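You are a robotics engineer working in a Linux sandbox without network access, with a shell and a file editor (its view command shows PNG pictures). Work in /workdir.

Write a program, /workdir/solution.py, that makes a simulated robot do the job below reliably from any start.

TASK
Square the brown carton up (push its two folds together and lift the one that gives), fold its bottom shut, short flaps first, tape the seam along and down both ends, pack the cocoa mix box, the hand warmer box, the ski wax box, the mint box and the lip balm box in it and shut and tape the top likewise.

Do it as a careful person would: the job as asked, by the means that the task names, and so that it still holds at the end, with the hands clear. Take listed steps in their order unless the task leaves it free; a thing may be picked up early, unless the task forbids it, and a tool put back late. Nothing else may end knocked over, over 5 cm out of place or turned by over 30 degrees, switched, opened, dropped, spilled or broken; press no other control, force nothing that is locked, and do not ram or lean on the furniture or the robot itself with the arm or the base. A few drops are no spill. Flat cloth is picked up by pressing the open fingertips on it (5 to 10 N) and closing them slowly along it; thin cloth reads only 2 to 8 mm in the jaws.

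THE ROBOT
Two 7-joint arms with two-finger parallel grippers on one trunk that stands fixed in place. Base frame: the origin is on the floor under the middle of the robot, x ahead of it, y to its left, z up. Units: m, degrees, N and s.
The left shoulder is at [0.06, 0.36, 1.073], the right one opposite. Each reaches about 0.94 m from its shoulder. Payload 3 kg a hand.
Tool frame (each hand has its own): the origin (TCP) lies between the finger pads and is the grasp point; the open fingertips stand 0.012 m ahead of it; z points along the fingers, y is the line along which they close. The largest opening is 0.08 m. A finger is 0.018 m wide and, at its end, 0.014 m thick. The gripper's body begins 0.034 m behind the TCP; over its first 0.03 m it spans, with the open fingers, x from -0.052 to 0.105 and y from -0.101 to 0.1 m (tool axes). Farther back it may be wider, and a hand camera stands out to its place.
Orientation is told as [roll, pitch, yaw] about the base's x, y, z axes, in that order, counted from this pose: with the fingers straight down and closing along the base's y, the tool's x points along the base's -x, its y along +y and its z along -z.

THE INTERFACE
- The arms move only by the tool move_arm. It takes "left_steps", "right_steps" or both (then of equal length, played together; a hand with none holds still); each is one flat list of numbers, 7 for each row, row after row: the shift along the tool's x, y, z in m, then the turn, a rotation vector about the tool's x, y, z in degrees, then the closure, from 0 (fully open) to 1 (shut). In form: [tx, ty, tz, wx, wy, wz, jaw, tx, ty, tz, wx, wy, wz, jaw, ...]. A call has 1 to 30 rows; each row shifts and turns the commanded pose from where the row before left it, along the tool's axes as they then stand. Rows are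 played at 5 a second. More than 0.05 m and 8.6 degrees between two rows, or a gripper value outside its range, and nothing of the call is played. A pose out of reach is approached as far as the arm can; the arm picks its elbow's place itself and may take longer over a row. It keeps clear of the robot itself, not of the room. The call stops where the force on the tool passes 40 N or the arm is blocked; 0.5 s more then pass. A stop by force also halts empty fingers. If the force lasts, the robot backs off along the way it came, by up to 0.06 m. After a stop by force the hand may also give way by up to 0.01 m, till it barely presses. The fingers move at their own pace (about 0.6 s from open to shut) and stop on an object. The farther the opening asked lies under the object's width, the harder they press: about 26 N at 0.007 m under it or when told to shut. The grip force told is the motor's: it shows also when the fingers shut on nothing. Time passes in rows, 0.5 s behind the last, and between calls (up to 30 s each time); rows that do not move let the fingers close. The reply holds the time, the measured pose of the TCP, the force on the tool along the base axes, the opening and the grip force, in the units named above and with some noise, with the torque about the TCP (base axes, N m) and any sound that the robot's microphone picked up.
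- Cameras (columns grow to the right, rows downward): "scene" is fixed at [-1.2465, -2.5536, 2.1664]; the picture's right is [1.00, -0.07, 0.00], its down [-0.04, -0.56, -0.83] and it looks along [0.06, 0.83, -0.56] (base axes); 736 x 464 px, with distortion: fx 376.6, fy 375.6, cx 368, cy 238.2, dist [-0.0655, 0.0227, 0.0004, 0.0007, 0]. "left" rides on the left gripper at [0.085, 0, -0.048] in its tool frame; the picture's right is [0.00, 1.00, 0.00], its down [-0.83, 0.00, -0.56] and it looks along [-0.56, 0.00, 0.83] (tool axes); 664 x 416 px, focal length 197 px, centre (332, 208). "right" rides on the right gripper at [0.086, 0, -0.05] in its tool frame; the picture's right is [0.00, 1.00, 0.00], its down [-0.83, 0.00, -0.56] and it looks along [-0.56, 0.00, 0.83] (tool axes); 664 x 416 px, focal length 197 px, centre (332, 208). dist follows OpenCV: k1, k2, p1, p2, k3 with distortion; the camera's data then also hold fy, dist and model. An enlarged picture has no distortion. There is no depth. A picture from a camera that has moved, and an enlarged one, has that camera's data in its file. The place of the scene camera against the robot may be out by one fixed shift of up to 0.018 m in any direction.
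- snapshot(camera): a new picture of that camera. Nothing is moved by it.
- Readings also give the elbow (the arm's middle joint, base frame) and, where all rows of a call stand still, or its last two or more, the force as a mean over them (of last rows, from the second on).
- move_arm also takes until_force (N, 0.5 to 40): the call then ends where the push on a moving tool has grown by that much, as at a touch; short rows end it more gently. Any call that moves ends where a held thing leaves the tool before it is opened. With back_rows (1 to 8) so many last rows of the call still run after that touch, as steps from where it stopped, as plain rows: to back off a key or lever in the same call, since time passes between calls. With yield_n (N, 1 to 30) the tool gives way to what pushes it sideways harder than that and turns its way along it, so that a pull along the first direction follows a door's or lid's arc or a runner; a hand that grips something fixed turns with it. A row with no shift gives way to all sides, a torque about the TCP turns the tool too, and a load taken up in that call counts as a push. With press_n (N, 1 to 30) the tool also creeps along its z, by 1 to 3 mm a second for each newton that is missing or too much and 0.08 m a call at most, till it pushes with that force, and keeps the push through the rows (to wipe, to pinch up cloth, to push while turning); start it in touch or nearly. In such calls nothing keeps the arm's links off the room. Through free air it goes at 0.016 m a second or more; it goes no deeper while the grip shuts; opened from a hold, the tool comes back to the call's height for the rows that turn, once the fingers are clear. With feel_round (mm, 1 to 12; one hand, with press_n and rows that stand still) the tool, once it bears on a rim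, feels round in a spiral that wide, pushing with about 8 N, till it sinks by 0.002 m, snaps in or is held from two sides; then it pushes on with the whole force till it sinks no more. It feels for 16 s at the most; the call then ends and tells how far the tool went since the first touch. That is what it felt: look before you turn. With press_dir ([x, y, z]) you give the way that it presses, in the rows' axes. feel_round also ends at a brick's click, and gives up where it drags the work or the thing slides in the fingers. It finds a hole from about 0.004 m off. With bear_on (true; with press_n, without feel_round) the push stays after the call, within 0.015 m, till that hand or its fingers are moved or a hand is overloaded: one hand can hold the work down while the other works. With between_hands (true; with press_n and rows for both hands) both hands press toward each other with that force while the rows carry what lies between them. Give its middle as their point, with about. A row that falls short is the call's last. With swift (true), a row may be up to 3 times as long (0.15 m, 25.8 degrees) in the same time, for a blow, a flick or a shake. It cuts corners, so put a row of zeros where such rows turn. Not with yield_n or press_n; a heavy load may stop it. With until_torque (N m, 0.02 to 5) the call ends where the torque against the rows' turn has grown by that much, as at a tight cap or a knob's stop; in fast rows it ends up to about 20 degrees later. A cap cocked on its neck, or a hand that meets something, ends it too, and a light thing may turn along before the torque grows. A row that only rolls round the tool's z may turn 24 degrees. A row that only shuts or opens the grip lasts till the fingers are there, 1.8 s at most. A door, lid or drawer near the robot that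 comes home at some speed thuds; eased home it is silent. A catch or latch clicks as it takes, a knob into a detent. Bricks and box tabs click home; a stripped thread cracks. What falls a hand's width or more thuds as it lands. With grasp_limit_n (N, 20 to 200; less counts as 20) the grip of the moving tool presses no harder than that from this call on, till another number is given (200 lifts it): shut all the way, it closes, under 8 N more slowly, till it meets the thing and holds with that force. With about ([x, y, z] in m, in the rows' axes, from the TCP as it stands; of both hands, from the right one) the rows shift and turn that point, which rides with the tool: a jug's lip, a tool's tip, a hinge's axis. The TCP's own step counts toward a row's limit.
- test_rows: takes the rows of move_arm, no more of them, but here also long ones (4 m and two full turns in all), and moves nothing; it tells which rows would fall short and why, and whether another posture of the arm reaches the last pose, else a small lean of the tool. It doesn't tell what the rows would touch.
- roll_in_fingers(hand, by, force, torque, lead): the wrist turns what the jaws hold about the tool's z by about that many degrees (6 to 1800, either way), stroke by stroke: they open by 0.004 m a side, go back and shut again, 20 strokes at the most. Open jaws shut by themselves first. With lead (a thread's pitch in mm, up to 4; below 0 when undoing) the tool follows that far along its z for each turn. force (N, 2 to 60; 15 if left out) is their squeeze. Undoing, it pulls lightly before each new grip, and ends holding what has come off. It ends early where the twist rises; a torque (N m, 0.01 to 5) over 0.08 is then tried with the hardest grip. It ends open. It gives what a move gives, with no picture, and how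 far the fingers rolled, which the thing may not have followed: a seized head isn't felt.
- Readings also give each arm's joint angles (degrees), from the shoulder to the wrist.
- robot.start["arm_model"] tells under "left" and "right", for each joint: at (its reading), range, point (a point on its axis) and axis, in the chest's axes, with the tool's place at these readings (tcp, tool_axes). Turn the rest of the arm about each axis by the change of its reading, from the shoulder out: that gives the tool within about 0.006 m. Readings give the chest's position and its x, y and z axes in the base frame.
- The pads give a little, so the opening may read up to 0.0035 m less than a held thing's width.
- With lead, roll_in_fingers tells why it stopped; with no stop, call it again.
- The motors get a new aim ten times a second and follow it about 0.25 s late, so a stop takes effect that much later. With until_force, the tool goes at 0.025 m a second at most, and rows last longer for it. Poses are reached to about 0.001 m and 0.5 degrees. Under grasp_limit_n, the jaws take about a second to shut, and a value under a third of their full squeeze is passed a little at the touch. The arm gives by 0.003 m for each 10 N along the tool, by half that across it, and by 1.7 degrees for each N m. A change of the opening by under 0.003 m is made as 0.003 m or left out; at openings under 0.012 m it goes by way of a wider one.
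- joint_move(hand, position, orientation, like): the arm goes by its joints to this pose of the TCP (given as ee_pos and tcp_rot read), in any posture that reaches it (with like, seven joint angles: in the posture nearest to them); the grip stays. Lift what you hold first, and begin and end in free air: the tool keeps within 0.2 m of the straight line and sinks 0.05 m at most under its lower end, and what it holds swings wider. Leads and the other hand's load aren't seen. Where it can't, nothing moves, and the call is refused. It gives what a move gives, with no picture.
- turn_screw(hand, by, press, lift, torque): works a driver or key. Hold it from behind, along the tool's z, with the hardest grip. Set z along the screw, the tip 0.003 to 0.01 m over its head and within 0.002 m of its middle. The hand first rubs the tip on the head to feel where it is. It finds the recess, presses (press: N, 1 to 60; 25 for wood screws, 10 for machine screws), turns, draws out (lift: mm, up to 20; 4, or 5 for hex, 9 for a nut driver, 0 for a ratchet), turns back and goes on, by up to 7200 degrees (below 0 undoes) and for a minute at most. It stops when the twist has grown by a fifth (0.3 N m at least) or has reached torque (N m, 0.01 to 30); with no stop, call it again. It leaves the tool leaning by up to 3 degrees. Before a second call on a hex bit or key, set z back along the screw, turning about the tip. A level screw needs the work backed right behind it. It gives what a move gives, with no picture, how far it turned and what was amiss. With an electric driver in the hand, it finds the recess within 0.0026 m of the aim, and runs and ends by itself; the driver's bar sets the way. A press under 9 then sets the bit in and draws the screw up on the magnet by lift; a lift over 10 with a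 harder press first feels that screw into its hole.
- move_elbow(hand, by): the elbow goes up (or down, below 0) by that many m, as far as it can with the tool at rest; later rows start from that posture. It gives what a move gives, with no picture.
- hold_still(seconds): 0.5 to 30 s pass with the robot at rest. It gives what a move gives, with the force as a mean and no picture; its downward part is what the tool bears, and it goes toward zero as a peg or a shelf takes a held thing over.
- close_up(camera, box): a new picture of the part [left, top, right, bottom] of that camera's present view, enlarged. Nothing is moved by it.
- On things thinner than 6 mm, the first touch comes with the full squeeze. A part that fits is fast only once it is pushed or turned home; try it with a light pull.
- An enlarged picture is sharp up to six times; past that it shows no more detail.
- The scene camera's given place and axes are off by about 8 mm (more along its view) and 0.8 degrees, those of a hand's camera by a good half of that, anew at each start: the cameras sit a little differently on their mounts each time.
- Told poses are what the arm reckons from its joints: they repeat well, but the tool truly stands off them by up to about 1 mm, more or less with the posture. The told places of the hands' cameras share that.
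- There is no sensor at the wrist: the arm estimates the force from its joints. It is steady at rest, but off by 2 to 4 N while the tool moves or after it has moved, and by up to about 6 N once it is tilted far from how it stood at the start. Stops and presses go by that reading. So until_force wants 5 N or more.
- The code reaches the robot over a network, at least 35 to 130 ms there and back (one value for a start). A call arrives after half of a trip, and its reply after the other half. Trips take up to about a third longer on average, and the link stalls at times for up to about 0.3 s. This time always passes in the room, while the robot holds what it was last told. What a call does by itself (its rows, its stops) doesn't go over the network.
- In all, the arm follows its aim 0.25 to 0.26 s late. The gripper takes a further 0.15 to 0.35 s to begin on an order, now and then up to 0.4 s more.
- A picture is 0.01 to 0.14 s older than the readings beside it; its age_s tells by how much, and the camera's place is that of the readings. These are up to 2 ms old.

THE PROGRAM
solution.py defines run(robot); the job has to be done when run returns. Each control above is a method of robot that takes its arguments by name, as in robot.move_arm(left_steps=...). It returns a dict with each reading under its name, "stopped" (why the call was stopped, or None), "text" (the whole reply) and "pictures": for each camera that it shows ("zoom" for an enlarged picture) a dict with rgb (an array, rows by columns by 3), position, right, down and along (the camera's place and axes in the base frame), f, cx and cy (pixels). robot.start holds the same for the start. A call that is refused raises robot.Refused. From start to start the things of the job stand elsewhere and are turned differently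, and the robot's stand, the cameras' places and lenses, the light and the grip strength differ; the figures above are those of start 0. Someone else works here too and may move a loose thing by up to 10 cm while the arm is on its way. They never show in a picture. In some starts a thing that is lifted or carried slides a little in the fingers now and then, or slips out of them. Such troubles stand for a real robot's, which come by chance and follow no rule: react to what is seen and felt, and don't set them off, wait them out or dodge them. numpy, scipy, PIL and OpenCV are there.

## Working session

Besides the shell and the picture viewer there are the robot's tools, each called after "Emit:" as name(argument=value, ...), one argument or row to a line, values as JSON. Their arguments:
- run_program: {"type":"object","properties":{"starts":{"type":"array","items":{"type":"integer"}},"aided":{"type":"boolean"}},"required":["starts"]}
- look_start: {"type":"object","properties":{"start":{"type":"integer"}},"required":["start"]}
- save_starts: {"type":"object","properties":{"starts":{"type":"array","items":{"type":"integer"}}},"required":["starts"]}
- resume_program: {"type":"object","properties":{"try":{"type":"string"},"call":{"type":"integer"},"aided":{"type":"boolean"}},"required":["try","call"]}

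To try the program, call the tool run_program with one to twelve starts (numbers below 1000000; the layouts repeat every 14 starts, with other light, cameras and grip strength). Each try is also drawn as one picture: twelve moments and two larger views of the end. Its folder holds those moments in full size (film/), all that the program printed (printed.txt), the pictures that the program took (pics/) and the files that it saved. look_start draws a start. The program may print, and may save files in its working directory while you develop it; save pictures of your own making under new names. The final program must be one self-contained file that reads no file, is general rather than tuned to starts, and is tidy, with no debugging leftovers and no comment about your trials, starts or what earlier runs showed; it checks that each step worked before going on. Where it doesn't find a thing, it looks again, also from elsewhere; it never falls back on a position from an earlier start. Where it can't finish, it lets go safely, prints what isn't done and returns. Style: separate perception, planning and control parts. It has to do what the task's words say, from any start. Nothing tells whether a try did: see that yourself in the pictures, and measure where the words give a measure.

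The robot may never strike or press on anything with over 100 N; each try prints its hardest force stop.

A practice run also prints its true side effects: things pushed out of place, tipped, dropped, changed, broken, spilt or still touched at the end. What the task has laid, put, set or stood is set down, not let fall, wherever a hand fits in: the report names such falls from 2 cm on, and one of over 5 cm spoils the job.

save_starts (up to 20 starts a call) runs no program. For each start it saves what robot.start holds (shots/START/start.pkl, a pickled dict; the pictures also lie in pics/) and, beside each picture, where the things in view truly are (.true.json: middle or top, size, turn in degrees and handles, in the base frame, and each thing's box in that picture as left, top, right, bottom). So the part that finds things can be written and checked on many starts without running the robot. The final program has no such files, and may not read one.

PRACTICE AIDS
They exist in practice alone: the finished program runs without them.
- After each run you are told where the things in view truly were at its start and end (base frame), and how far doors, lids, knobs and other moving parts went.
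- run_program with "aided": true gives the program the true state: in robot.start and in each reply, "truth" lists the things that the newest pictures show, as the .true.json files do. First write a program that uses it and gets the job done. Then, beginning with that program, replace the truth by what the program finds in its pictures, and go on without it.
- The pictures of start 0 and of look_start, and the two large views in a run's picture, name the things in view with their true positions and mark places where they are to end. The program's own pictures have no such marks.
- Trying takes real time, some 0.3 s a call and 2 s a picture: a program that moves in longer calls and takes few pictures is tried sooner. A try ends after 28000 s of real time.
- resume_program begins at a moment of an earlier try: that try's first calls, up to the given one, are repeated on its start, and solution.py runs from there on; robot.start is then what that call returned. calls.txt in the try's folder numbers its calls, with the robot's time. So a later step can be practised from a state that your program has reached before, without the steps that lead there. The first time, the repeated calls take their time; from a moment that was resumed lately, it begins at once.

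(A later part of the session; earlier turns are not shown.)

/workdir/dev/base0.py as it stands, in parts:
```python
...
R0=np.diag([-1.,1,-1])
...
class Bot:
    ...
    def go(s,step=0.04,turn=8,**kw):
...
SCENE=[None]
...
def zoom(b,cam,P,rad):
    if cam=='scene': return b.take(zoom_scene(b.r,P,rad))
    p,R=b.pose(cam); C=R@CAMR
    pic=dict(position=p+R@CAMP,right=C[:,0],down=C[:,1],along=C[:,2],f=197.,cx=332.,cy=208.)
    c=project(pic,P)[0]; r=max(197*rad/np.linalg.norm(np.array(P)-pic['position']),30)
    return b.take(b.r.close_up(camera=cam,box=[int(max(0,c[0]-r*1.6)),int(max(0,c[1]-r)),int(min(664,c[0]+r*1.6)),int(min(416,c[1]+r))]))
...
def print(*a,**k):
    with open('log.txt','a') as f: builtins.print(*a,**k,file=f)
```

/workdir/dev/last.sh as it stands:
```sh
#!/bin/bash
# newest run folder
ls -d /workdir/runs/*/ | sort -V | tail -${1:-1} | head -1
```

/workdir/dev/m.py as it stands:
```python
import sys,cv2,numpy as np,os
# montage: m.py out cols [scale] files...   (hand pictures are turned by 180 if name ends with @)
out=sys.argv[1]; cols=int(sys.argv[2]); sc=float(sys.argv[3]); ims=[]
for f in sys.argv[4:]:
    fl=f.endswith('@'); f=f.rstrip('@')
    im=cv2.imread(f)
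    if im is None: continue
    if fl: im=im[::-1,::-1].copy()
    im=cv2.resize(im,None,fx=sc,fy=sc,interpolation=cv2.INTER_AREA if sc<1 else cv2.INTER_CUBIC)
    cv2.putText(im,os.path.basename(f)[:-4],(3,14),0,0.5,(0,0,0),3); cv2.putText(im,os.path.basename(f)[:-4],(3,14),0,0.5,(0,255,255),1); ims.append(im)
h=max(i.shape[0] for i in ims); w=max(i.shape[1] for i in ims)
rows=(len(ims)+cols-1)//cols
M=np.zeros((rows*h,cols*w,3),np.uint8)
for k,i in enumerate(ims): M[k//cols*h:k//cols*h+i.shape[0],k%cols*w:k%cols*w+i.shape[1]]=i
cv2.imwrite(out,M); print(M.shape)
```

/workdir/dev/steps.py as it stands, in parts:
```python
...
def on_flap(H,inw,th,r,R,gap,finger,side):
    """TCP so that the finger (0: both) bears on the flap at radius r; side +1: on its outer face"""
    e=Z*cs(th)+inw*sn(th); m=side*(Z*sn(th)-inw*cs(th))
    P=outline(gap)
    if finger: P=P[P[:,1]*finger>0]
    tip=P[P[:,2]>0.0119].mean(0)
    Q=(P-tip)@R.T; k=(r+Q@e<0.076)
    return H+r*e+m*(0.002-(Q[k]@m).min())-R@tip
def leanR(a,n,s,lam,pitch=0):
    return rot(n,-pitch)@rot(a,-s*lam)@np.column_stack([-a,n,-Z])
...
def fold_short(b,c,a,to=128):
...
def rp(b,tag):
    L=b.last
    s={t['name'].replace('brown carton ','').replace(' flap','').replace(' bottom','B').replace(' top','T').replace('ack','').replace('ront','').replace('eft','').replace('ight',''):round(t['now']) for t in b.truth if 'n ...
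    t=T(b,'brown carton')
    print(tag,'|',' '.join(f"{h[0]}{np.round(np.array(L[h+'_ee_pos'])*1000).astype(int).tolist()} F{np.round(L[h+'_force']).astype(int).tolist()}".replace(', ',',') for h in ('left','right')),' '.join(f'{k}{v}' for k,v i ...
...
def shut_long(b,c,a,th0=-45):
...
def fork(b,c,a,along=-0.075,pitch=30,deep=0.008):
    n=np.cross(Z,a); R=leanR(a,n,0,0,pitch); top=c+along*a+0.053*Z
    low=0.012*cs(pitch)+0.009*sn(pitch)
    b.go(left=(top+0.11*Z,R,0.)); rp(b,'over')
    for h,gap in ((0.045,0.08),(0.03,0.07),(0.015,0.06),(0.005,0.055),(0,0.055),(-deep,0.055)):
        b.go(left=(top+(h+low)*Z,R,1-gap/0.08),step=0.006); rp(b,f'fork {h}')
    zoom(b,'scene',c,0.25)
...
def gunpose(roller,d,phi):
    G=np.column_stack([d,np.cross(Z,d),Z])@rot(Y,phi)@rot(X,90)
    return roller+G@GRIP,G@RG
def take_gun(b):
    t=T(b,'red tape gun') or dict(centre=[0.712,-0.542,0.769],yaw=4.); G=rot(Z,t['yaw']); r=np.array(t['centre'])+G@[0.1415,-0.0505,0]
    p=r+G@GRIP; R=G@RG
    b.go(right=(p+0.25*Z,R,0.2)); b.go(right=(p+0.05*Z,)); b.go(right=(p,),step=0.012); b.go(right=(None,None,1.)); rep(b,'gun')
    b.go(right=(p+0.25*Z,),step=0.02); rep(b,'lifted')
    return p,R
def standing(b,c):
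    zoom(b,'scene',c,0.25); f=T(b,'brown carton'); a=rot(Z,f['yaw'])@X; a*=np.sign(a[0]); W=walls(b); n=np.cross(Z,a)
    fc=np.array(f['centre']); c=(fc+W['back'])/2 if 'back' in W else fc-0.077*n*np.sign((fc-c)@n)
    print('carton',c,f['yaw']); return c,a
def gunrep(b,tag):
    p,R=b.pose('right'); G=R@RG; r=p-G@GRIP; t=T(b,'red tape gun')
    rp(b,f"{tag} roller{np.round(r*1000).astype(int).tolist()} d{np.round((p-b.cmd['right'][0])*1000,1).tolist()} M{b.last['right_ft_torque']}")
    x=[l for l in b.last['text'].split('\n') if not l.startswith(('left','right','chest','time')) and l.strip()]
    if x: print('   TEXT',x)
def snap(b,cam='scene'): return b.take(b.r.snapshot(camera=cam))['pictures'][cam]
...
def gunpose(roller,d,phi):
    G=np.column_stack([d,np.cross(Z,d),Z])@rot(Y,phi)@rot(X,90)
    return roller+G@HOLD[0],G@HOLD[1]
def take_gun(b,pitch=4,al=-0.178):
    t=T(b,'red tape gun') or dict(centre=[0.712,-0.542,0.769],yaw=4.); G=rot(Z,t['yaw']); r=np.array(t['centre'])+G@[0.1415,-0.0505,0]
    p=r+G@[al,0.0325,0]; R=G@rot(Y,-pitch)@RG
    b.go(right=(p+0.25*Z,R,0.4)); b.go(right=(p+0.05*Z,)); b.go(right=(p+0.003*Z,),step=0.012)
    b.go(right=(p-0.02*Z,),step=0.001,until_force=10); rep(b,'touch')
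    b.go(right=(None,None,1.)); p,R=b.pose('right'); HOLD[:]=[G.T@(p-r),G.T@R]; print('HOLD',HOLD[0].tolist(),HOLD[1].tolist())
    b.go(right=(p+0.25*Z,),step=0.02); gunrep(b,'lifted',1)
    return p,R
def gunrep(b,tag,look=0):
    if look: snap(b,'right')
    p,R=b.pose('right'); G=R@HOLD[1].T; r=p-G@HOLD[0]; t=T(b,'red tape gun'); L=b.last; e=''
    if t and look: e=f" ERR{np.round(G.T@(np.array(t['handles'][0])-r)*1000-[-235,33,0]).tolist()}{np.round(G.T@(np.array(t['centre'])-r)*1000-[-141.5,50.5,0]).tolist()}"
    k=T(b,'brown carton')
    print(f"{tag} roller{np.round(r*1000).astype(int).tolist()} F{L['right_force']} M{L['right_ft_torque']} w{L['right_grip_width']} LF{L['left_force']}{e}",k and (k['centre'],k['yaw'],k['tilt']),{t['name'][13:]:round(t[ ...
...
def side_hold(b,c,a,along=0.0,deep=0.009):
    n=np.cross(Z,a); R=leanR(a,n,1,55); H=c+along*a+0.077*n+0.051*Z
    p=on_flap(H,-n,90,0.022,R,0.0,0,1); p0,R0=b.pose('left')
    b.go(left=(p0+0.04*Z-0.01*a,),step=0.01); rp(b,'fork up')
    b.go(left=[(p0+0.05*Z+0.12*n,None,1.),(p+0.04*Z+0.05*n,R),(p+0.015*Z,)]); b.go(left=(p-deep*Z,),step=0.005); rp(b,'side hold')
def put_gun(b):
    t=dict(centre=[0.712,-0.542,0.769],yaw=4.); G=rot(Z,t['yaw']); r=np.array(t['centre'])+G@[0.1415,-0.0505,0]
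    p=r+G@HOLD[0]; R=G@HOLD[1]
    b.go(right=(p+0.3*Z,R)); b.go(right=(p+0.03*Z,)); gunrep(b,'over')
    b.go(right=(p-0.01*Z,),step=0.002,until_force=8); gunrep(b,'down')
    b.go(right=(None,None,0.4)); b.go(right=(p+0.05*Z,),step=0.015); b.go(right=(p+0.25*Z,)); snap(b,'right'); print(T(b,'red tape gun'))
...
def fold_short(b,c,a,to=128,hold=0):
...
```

View /workdir/v/a.png

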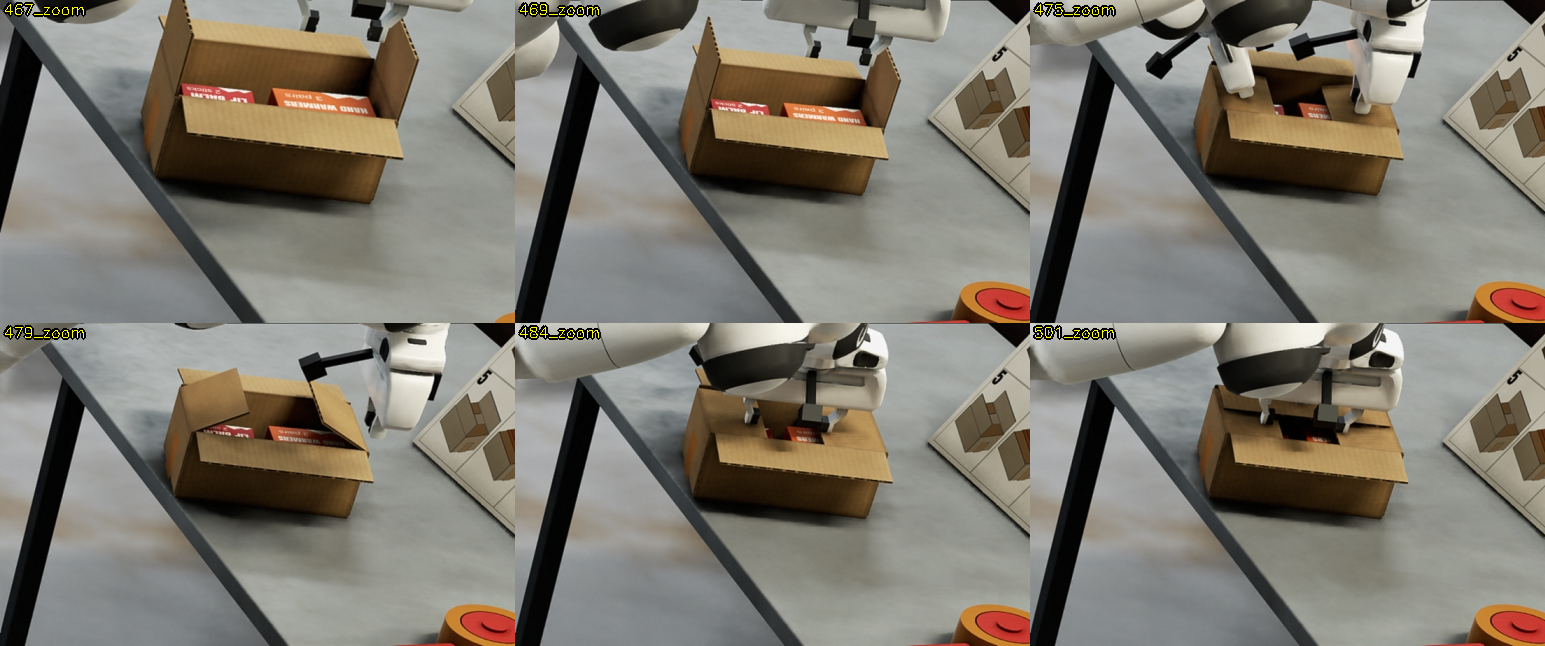

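```bash
cd /workdir; cat >> dev/steps.py <<'E'
def long_way(c,a,s,th0):
    n=np.cross(Z,a); H=c+s*0.077*n+0.051*Z
    plan=[p for p in [(-100,42,.066),(-88,45,.066),(-75,48,.064),(-60,52,.061),(-45,55,.06),(-30,55,0.06),(-15,55,0.06),(0,55,0.058),(15,55,0.055),(30,55,0.052),(45,55,0.049),(60,58,0.046),(75,60,0.044),(85,60,0.042),(92,60,0.042),(102,60,0.042)] if p[0]>=th0]
    return plan,[(on_flap(H,-s*n,th,r,leanR(a,n,s,lam),0.0,0,1),leanR(a,n,s,lam),1.) for th,lam,r in plan]
BODY=np.array([(x,y,z) for x in (-.02,.02) for y in (-.102,.102) for z in (-.034,-.1)]+[(-.055,0,-.047),(.099,0,-.053),(.112,0,-.073)])
_go=Bot.go
def safe_go(s,step=0.04,turn=8,**kw):
    for h in ('left','right'):
        if h in kw:
            p,R=s.cmd[h]
            for w in kw[h] if isinstance(kw[h],list) else [kw[h]]:
                if w[0] is not None: p=np.array(w[0])
                if len(w)>1 and w[1] is not None: R=w[1]
                z=(p+BODY@R.T)[:,2].min()
                if z<0.746: print('TABLE',h,p,z); raise SystemExit
    return _go(s,step,turn,**kw)
Bot.go=safe_go
def tape(b,c,a):
    far=c+0.1135*a+0.053*Z; near=c-0.1135*a+0.053*Z; O=[far]; n=np.cross(Z,a)
    def to(s,h,phi,step=0.005): b.go(right=gunpose(O[0]+s*a+(h+0.003)*Z,a,phi),step=step,turn=6); gunrep(b,f'{s} {h} {phi}')
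    b.go(right=gunpose(far+0.035*a+0.1*Z-0.25*n,a,100)); to(0.035,0.08,100,0.03); to(0.035,-0.05,100,0.015); to(0.007,-0.05,100,0.003); to(0.007,0,100)
    to(0.006,0.008,97); to(0.0,0.014,92); to(-0.008,0.016,85); to(-0.015,0.014,80); to(-0.02,0.010,75); to(-0.03,0.008,75); to(-0.09,0.008,75)
    side_hold(b,c,a,deep=0.006); O[0]=near
    to(0.06,0.008,65,0.01); to(0.01,0.008,52,0.01)
    for s,h,phi in ((0,0.009,48),(-0.006,0.008,44),(-0.010,0.003,40),(-0.010,-0.004,36),(-0.007,-0.012,33),(-0.006,-0.02,30),(-0.006,-0.05,30),(-0.006,-0.05,46),(-0.006,-0.05,52)): to(s,h,phi)
    to(-0.05,-0.05,52,0.01); to(-0.05,0.08,52,0.03); b.go(right=(b.cmd['right'][0]-0.25*n+0.05*Z,),left=(b.cmd['left'][0]+0.08*Z,)); zoom(b,'scene',c,0.2)
E
cat dev/base0.py dev/steps.py - > solution.py <<'E'
def run(robot):
    b=Bot(robot); SCENE[0]=snap(b); c,a=standing(b,np.array([0.66,-0.0605,0.792])); n=np.cross(Z,a)
    b.go(left=(np.array([0.55,0.25,1.05]),R0),right=(np.array([0.55,-0.35,1.05]),R0))
    fold_short(b,c,a,108,12)
    shut_long(b,c,a,-105); zoom(b,'scene',c,0.25); rp(b,'rest')
    c,a=standing(b,c); fork(b,c,a,pitch=40); take_gun(b,10); tape(b,c,a); put_gun(b)
E
```

```text
(no output)
```

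Emit:
resume_program(
  try="040_start5",
  call=417,
  aided=true,
)

```text
start 5: the program ran to its end; ended at 640 s after 13 calls; force stops 0; side effects: parcel wax was dropped, not set down; cocoa mix box was let fall 3 cm into its place; ski wax box was let fall 19 cm into its place; picture: runs/042_start5/film.png
truly, at the start (base frame, m): brown carton middle [0.722, -0.046, 0.742], turned -89.0 degrees; cocoa mix box middle [0.803, 0.141, 0.758], turned 126.0 degrees; brown carton inside top [0.678, -0.047, 0.818], turned -89.0 degrees; hand warmer box middle [0.748, 0.326, 0.758], turned 120.0 degrees; ski wax box middle [0.673, 0.176, 0.754], turned -122.0 degrees; mint box middle [0.762, -0.386, 0.752], turned -169.0 degrees; lip balm box middle [0.857, -0.359, 0.751], turned 71.0 degrees; brown carton back bottom flap middle [0.637, -0.198, 0.751], turned to 0.0 degrees (shut 90.0, open 0.0); brown carton back wall middle [0.725, -0.196, 0.751], turned to 178.0 degrees (shut 90.0, open 0.0); brown carton back top flap middle [0.814, -0.194, 0.751], turned to 0.0 degrees (shut 90.0, open 0.0); brown carton front bottom flap middle [0.634, -0.048, 0.742], turned to 0.0 degrees (shut 90.0, open 0.0); brown carton left bottom flap middle [0.637, -0.013, 0.748], turned to 0.0 degrees (shut 90.0, open 0.0); brown carton left wall middle [0.722, -0.011, 0.748], turned to 2.0 degrees (shut 90.0, open 0.0); brown carton left top flap middle [0.807, -0.01, 0.748], turned to 0.0 degrees (shut 90.0, open 0.0); brown carton front top flap middle [0.811, -0.045, 0.742], turned to 0.0 degrees (shut 90.0, open 0.0); red tape gun middle [0.712, -0.542, 0.769], turned 4.0 degrees
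truly, at the end (base frame, m): brown carton middle [0.68, 0.015, 0.792], turned -16.0 degrees; cocoa mix box middle [0.712, -0.075, 0.765], turned -12.0 degrees; hand warmer box middle [0.712, -0.073, 0.801], turned 166.0 degrees; ski wax box middle [0.606, -0.073, 0.77], turned -4.0 degrees; lip balm box middle [0.606, -0.047, 0.804], turned 164.0 degrees; brown carton front top flap middle [0.69, 0.052, 0.838], turned to -97.4 degrees (shut 90.0, open 0.0); brown carton back top flap middle [0.629, -0.169, 0.839], turned to -95.5 degrees (shut 90.0, open 0.0); brown carton back wall middle [0.639, -0.133, 0.792], turned to 90.3 degrees (shut 90.0, open 0.0); brown carton left top flap middle [0.583, -0.037, 0.859], turned to 58.5 degrees (shut 90.0, open 0.0); brown carton right top flap middle [0.735, -0.08, 0.857], turned to 61.3 degrees (shut 90.0, open 0.0); brown carton front bottom flap middle [0.67, -0.021, 0.742], turned to 90.0 degrees (shut 90.0, open 0.0); brown carton back bottom flap middle [0.649, -0.096, 0.742], turned to 90.0 degrees (shut 90.0, open 0.0); brown carton left wall middle [0.552, -0.029, 0.792], turned to 89.7 degrees (shut 90.0, open 0.0); brown carton right wall middle [0.767, -0.089, 0.792], turned to 89.7 degrees (shut 90.0, open 0.0); red tape gun middle [0.713, -0.542, 0.769], turned 4.0 degrees; leaflet middle [1.041, -0.146, 0.873], turned -88.0 degrees
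truly, parts that move: brown carton back bottom flap turns from 90 (shut) to 0 (open) degrees: 0 at the start, 0 to 90 on the way, 90 at the end; brown carton back wall turns from 90 (shut) to 0 (open) degrees: 178 at the start, 90.3 to 178 on the way, 90.3 at the end; brown carton back top flap turns from 90 (shut) to 0 (open) degrees: 0 at the start, -95.6 to 0 on the way, -95.5 at the end; brown carton front bottom flap turns from 90 (shut) to 0 (open) degrees: 0 at the start, 0 to 90 on the way, 90 at the end; brown carton left bottom flap turns from 90 (shut) to 0 (open) degrees: 0 at the start, 0 to 0 on the way, 0 at the end; brown carton left wall turns from 90 (shut) to 0 (open) degrees: 2 at the start, 2 to 89.7 on the way, 89.7 at the end; brown carton left top flap turns from 90 (shut) to 0 (open) degrees: 0 at the start, 0 to 98.9 on the way, 58.5 at the end; brown carton front top flap turns from 90 (shut) to 0 (open) degrees: 0 at the start, -97.4 to 0 on the way, -97.4 at the end
```

```bash
cd /workdir; P=$(dev/last.sh); sed 's/bB90//;s/fB90//;s/l wall90//;s/lB90//;s/rB90//;s/ M\[[^]]*\]//' $P/log.txt | grep -v '^left (-\?[1-7][05],\|^right (-\?[1-7][05],\|rip' | cut -c1-170;  python3 dev/m.py v/a.png 3 0.7 $(ls $P/pics/*zoom.png | tail -6)
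```

```text
carton [ 0.6595 -0.059   0.7925] -16.0
above | l[527,-21,976] F[-2,-1,0] r[789,-97,977] F[0,-2,-2]  bT-96 fT-97  ([0.68, 0.015, 0.793], -16.0, 90) 
beside | l[526,-21,906] F[-3,0,1] r[789,-95,906] F[0,1,-2]  bT-96 fT-97  ([0.68, 0.015, 0.793], -16.0, 90) 
short | l[584,-37,851] F[0,-2,7] r[730,-78,848] F[-5,-1,5]  bT-96 fT-97  lT98 rT102 ([0.68, 0.015, 0.792], -16.0, 90) 
up | l[584,-36,948] F[-3,0,0] r[732,-80,945] F[0,0,-1]  bT-96 fT-97  lT58 rT61 ([0.68, 0.015, 0.792], -16.0, 90) 
away | l[637,156,948] F[-2,-1,0] r[677,-271,945] F[0,0,-1]  bT-96 fT-97  lT58 rT61 ([0.68, 0.015, 0.792], -16.0, 90) 
TABLE left [0.70648708 0.10486341 0.78674027] 0.7437558673532828
(646, 1545, 3)
```

View /workdir/v/a.png

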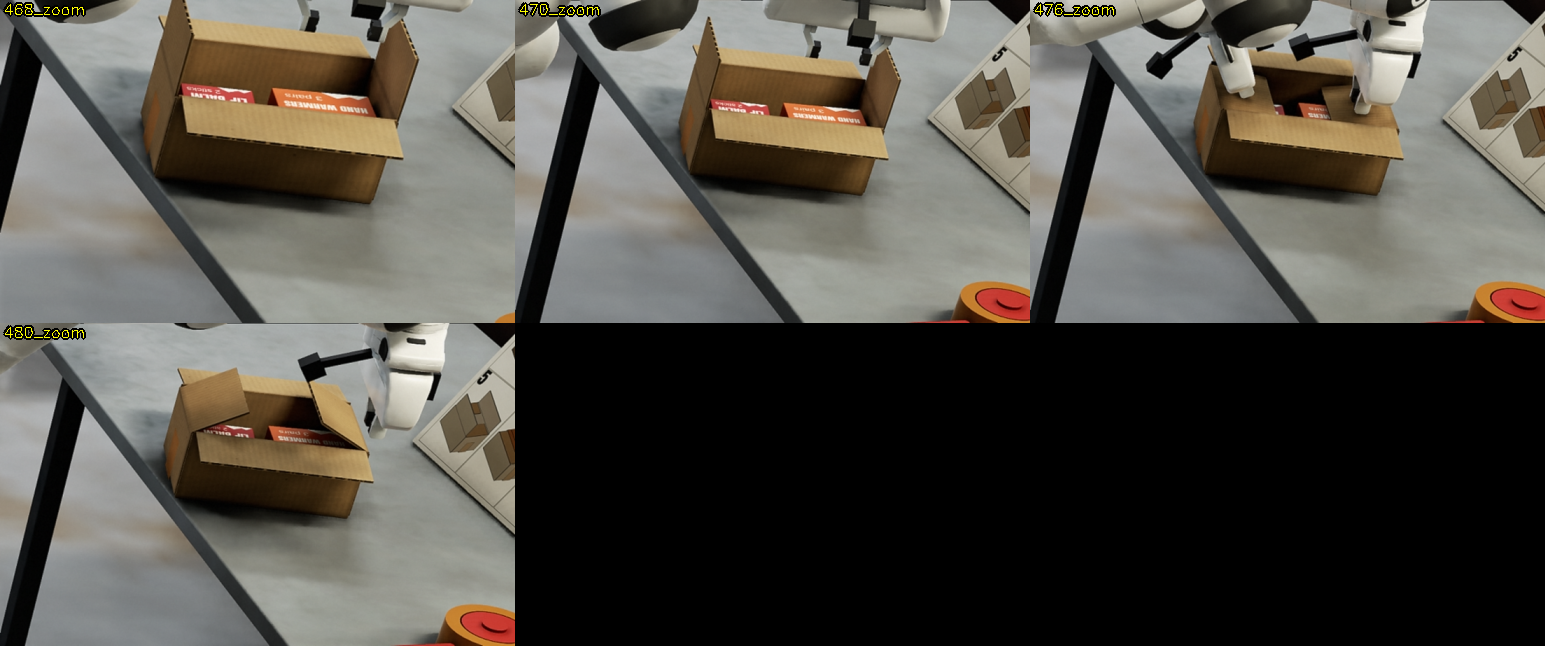

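```bash
cd /workdir; ls; ls dev runs | head -100; cat dev/base0.py
```

```text
dev
pics
runs
shots
solution.py
start0
v
dev:
base0.py
kin.py
last.sh
m.py
show.sh
steps.py
tools.py
truth.py

runs:
003_start1
004_start3
005_start7
006_start5
007_start5
008_start5
009_start5
010_start5
011_start3
011_start5
012_start5
013_start5
014_start5
015_start5
016_start2
016_start3
016_start5
017_start5
018_start5
019_start5
020_start5
021_start5
022_start5
023_start5
024_start5
025_start5
026_start5
027_start5
028_start5
029_start5
030_start5
031_start5
032_start5
033_start5
034_start5
035_start5
036_start5
037_start5
038_start5
039_start5
040_start5
041_start5
042_start5
import numpy as np, cv2, json
from scipy.spatial.transform import Rotation as Rot
R0=np.diag([-1.,1,-1])
def rpy(r=0,p=0,y=0): return Rot.from_euler('xyz',[r,p,y],degrees=True).as_matrix()@R0
def torpy(R): return Rot.from_matrix(R@R0).as_euler('xyz',degrees=True)
def unit(v): v=np.asarray(v,float); return v/np.linalg.norm(v)
def frame(z,y):
    z=unit(z); y=np.asarray(y,float); y=unit(y-z*(y@z)); return np.column_stack([np.cross(y,z),y,z])
class Bot:
    def __init__(s,robot):
        s.r=robot; s.last=robot.start; s.jaw={'left':0.,'right':0.}
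        s.truth=robot.start.get('truth'); s.cmd={h:s.pose(h) for h in s.jaw}
        for h in s.jaw: s.jaw[h]=1.0 if s.last[h+'_grasp_force']>5 else float(np.clip(1-s.last[h+'_grip_width']/0.08,0,1))
    def sync(s,*hs):
        for h in hs or s.jaw: s.cmd[h]=s.pose(h)
    def pose(s,h): return np.array(s.last[h+'_ee_pos']), rpy(*s.last[h+'_tcp_rot'])
    def take(s,res):
        if 'left_ee_pos' in res or 'right_ee_pos' in res:
            s.last={**s.last,**res}
        if 'truth' in res: s.truth=res['truth']
        for l in res['text'].split('\n'):
            if 'heard' in l: print('   SOUND',l)
        return res
    def rows(s,h,ways,n):
        p,R=s.cmd[h]; out=[]
        for (q,Q,j),k in zip(ways,n):
            rv=Rot.from_matrix(R.T@Q).as_rotvec()
            p0,Ra=p,R
            for i in range(1,k+1):
                pn=p0+(q-p0)*i/k; Rn=Ra@Rot.from_rotvec(rv*i/k).as_matrix()
                out.append(list(R.T@(pn-p))+list(Rot.from_matrix(R.T@Rn).as_rotvec(degrees=True))+[j])
                p,R=pn,Rn
        return out
    def go(s,step=0.04,turn=8,**kw):
        hs={h:kw.pop(h) for h in ('left','right') if h in kw}
        W={}
        for h,ws in hs.items():
            if not isinstance(ws,list): ws=[ws]
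            p,R=s.cmd[h]; j=s.jaw[h]; L=[]
            for w in ws:
                if w[0] is not None: p=np.array(w[0],float)
                if len(w)>1 and w[1] is not None: R=w[1]
                if len(w)>2 and w[2] is not None: j=w[2]
                L.append((p,R,j))
            W[h]=L; s.jaw[h]=j
        m=len(next(iter(W.values()))); n=[1]*m
        for h,L in W.items():
            p,R=s.cmd[h]
            for i,(q,Q,j) in enumerate(L):
                n[i]=max(n[i],int(np.ceil(np.linalg.norm(q-p)/step)),int(np.ceil(np.degrees(Rot.from_matrix(R.T@Q).magnitude())/turn)))
                p,R=q,Q
        rows={h:s.rows(h,L,n) for h,L in W.items()}
        N=sum(n)
        for a in range(0,N,30):
            res=s.take(s.r.move_arm(**{h+'_steps':[float(x) for r in rr[a:a+30] for x in r] for h,rr in rows.items()},**kw))
            if res['stopped']: break
        for h,L in W.items():
            s.cmd[h]=L[-1][:2]
            if res['stopped'] or 'press_n' in kw: s.sync(h)
            elif np.linalg.norm(s.pose(h)[0]-L[-1][0])>0.02: print('SHORT',h,L[-1][0],s.pose(h)[0],[l for l in res['text'].split('\n') if not l.startswith(('left_','right_','chest','time'))]); s.sync(h)
        return res
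def save(name,pic):
    cv2.imwrite(name+'.png',np.asarray(pic['rgb'])[:,:,::-1])
    json.dump({k:(np.asarray(v).tolist()) for k,v in pic.items() if k!='rgb'},open(name+'.json','w'))
def project(pic,P):
    P=np.atleast_2d(np.asarray(P,float))-np.asarray(pic['position'])
    z=P@np.asarray(pic['along']); x=P@np.asarray(pic['right'])/z; y=P@np.asarray(pic['down'])/z
    if pic.get('dist') is not None:
        k1,k2,p1,p2,k3=pic['dist']; r=x*x+y*y; g=1+k1*r+k2*r*r+k3*r**3
        x,y=x*g+2*p1*x*y+p2*(r+2*x*x), y*g+p1*(r+2*y*y)+2*p2*x*y
    return np.column_stack([pic['cx']+pic['f']*x,pic['cy']+pic.get('fy',pic['f'])*y])
CAMP=np.array([0.0855,0,-0.049]); CAMR=np.column_stack([[0,1,0],[-0.827,0,-0.562],[-0.562,0,0.827]])
def campose(eye,target,right):
    a=unit(np.array(target,float)-eye); r=np.array(right,float); r=unit(r-a*(r@a)); C=np.column_stack([r,np.cross(a,r),a])
    R=Rot.from_matrix(C@CAMR.T).as_matrix(); return np.array(eye)-R@CAMP,R
def zoom_scene(robot,P,rad=0.35,pic=None):
    pic=pic or SCENE[0]
    c=project(pic,P)[0]; d=np.linalg.norm(np.array(P)-pic['position']); r=pic['f']*rad/d
    H,W=pic['rgb'].shape[:2]
    return robot.close_up(camera='scene',box=[int(max(0,c[0]-r*1.5)),int(max(0,c[1]-r)),int(min(W,c[0]+r*1.5)),int(min(H,c[1]+r))])
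SCENE=[None]
def T(b,name):
    for t in b.truth:
        if t['name']==name: return t
def rot(ax,deg): return Rot.from_rotvec(unit(ax)*np.radians(deg)).as_matrix()
def rep(b,tag,h='right'):
    L=b.last
    print(f"{tag}: t={L['time']} {h} p={np.round(L[h+'_ee_pos'],4).tolist()} r={L[h+'_tcp_rot']} F={L[h+'_force']} M={L[h+'_ft_torque']} w={L[h+'_grip_width']} g={L[h+'_grasp_force']} q={L[h+'_joint angles']}", [l for l in L['text'].split('\n') if not l.startswith(('left','right','chest','time'))])
def angles(b):
    print('   ',{t['name'].replace('brown carton ',''):t['now'] for t in b.truth if 'now' in t},[(t['name'],t['centre'],t['yaw'],t['tilt']) for t in b.truth if t['name'] in('brown carton','red tape gun')])
def zoom(b,cam,P,rad):
    if cam=='scene': return b.take(zoom_scene(b.r,P,rad))
    p,R=b.pose(cam); C=R@CAMR
    pic=dict(position=p+R@CAMP,right=C[:,0],down=C[:,1],along=C[:,2],f=197.,cx=332.,cy=208.)
    c=project(pic,P)[0]; r=max(197*rad/np.linalg.norm(np.array(P)-pic['position']),30)
    return b.take(b.r.close_up(camera=cam,box=[int(max(0,c[0]-r*1.6)),int(max(0,c[1]-r)),int(min(664,c[0]+r*1.6)),int(min(416,c[1]+r))]))
X,Y,Z=np.eye(3)
def flat_frame(b):
    t=T(b,'brown carton inside'); a=np.radians(t['yaw']); u=-np.array([np.cos(a),np.sin(a),0]); v=np.cross(u,Z)
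    C=np.array(t['top'])+0.0445*v; C[2]=0.74
    return C,u,v
def ang(b):
    s={t['name'].replace('brown carton ','').replace(' flap','').replace('bottom','b').replace('top','t'):t['now'] for t in b.truth if 'now' in t and abs(t['now'])>0.3}
    print('     ',dict(sorted(s.items())),[(t.get('centre',t.get('top')),t['yaw'],t.get('tilt')) for t in b.truth if t['name'] in('brown carton','brown carton inside')])
def rp(b,tag):
    L=b.last
    print(tag,'t',L['time'],' | '.join(f"{h[0]} {np.round(L[h+'_ee_pos'],3).tolist()} F{L[h+'_force']} w{L[h+'_grip_width']}" for h in ('left','right')),(L['stopped'] or '')[:70])
    ang(b)
import builtins
def print(*a,**k):
    with open('log.txt','a') as f: builtins.print(*a,**k,file=f)
```

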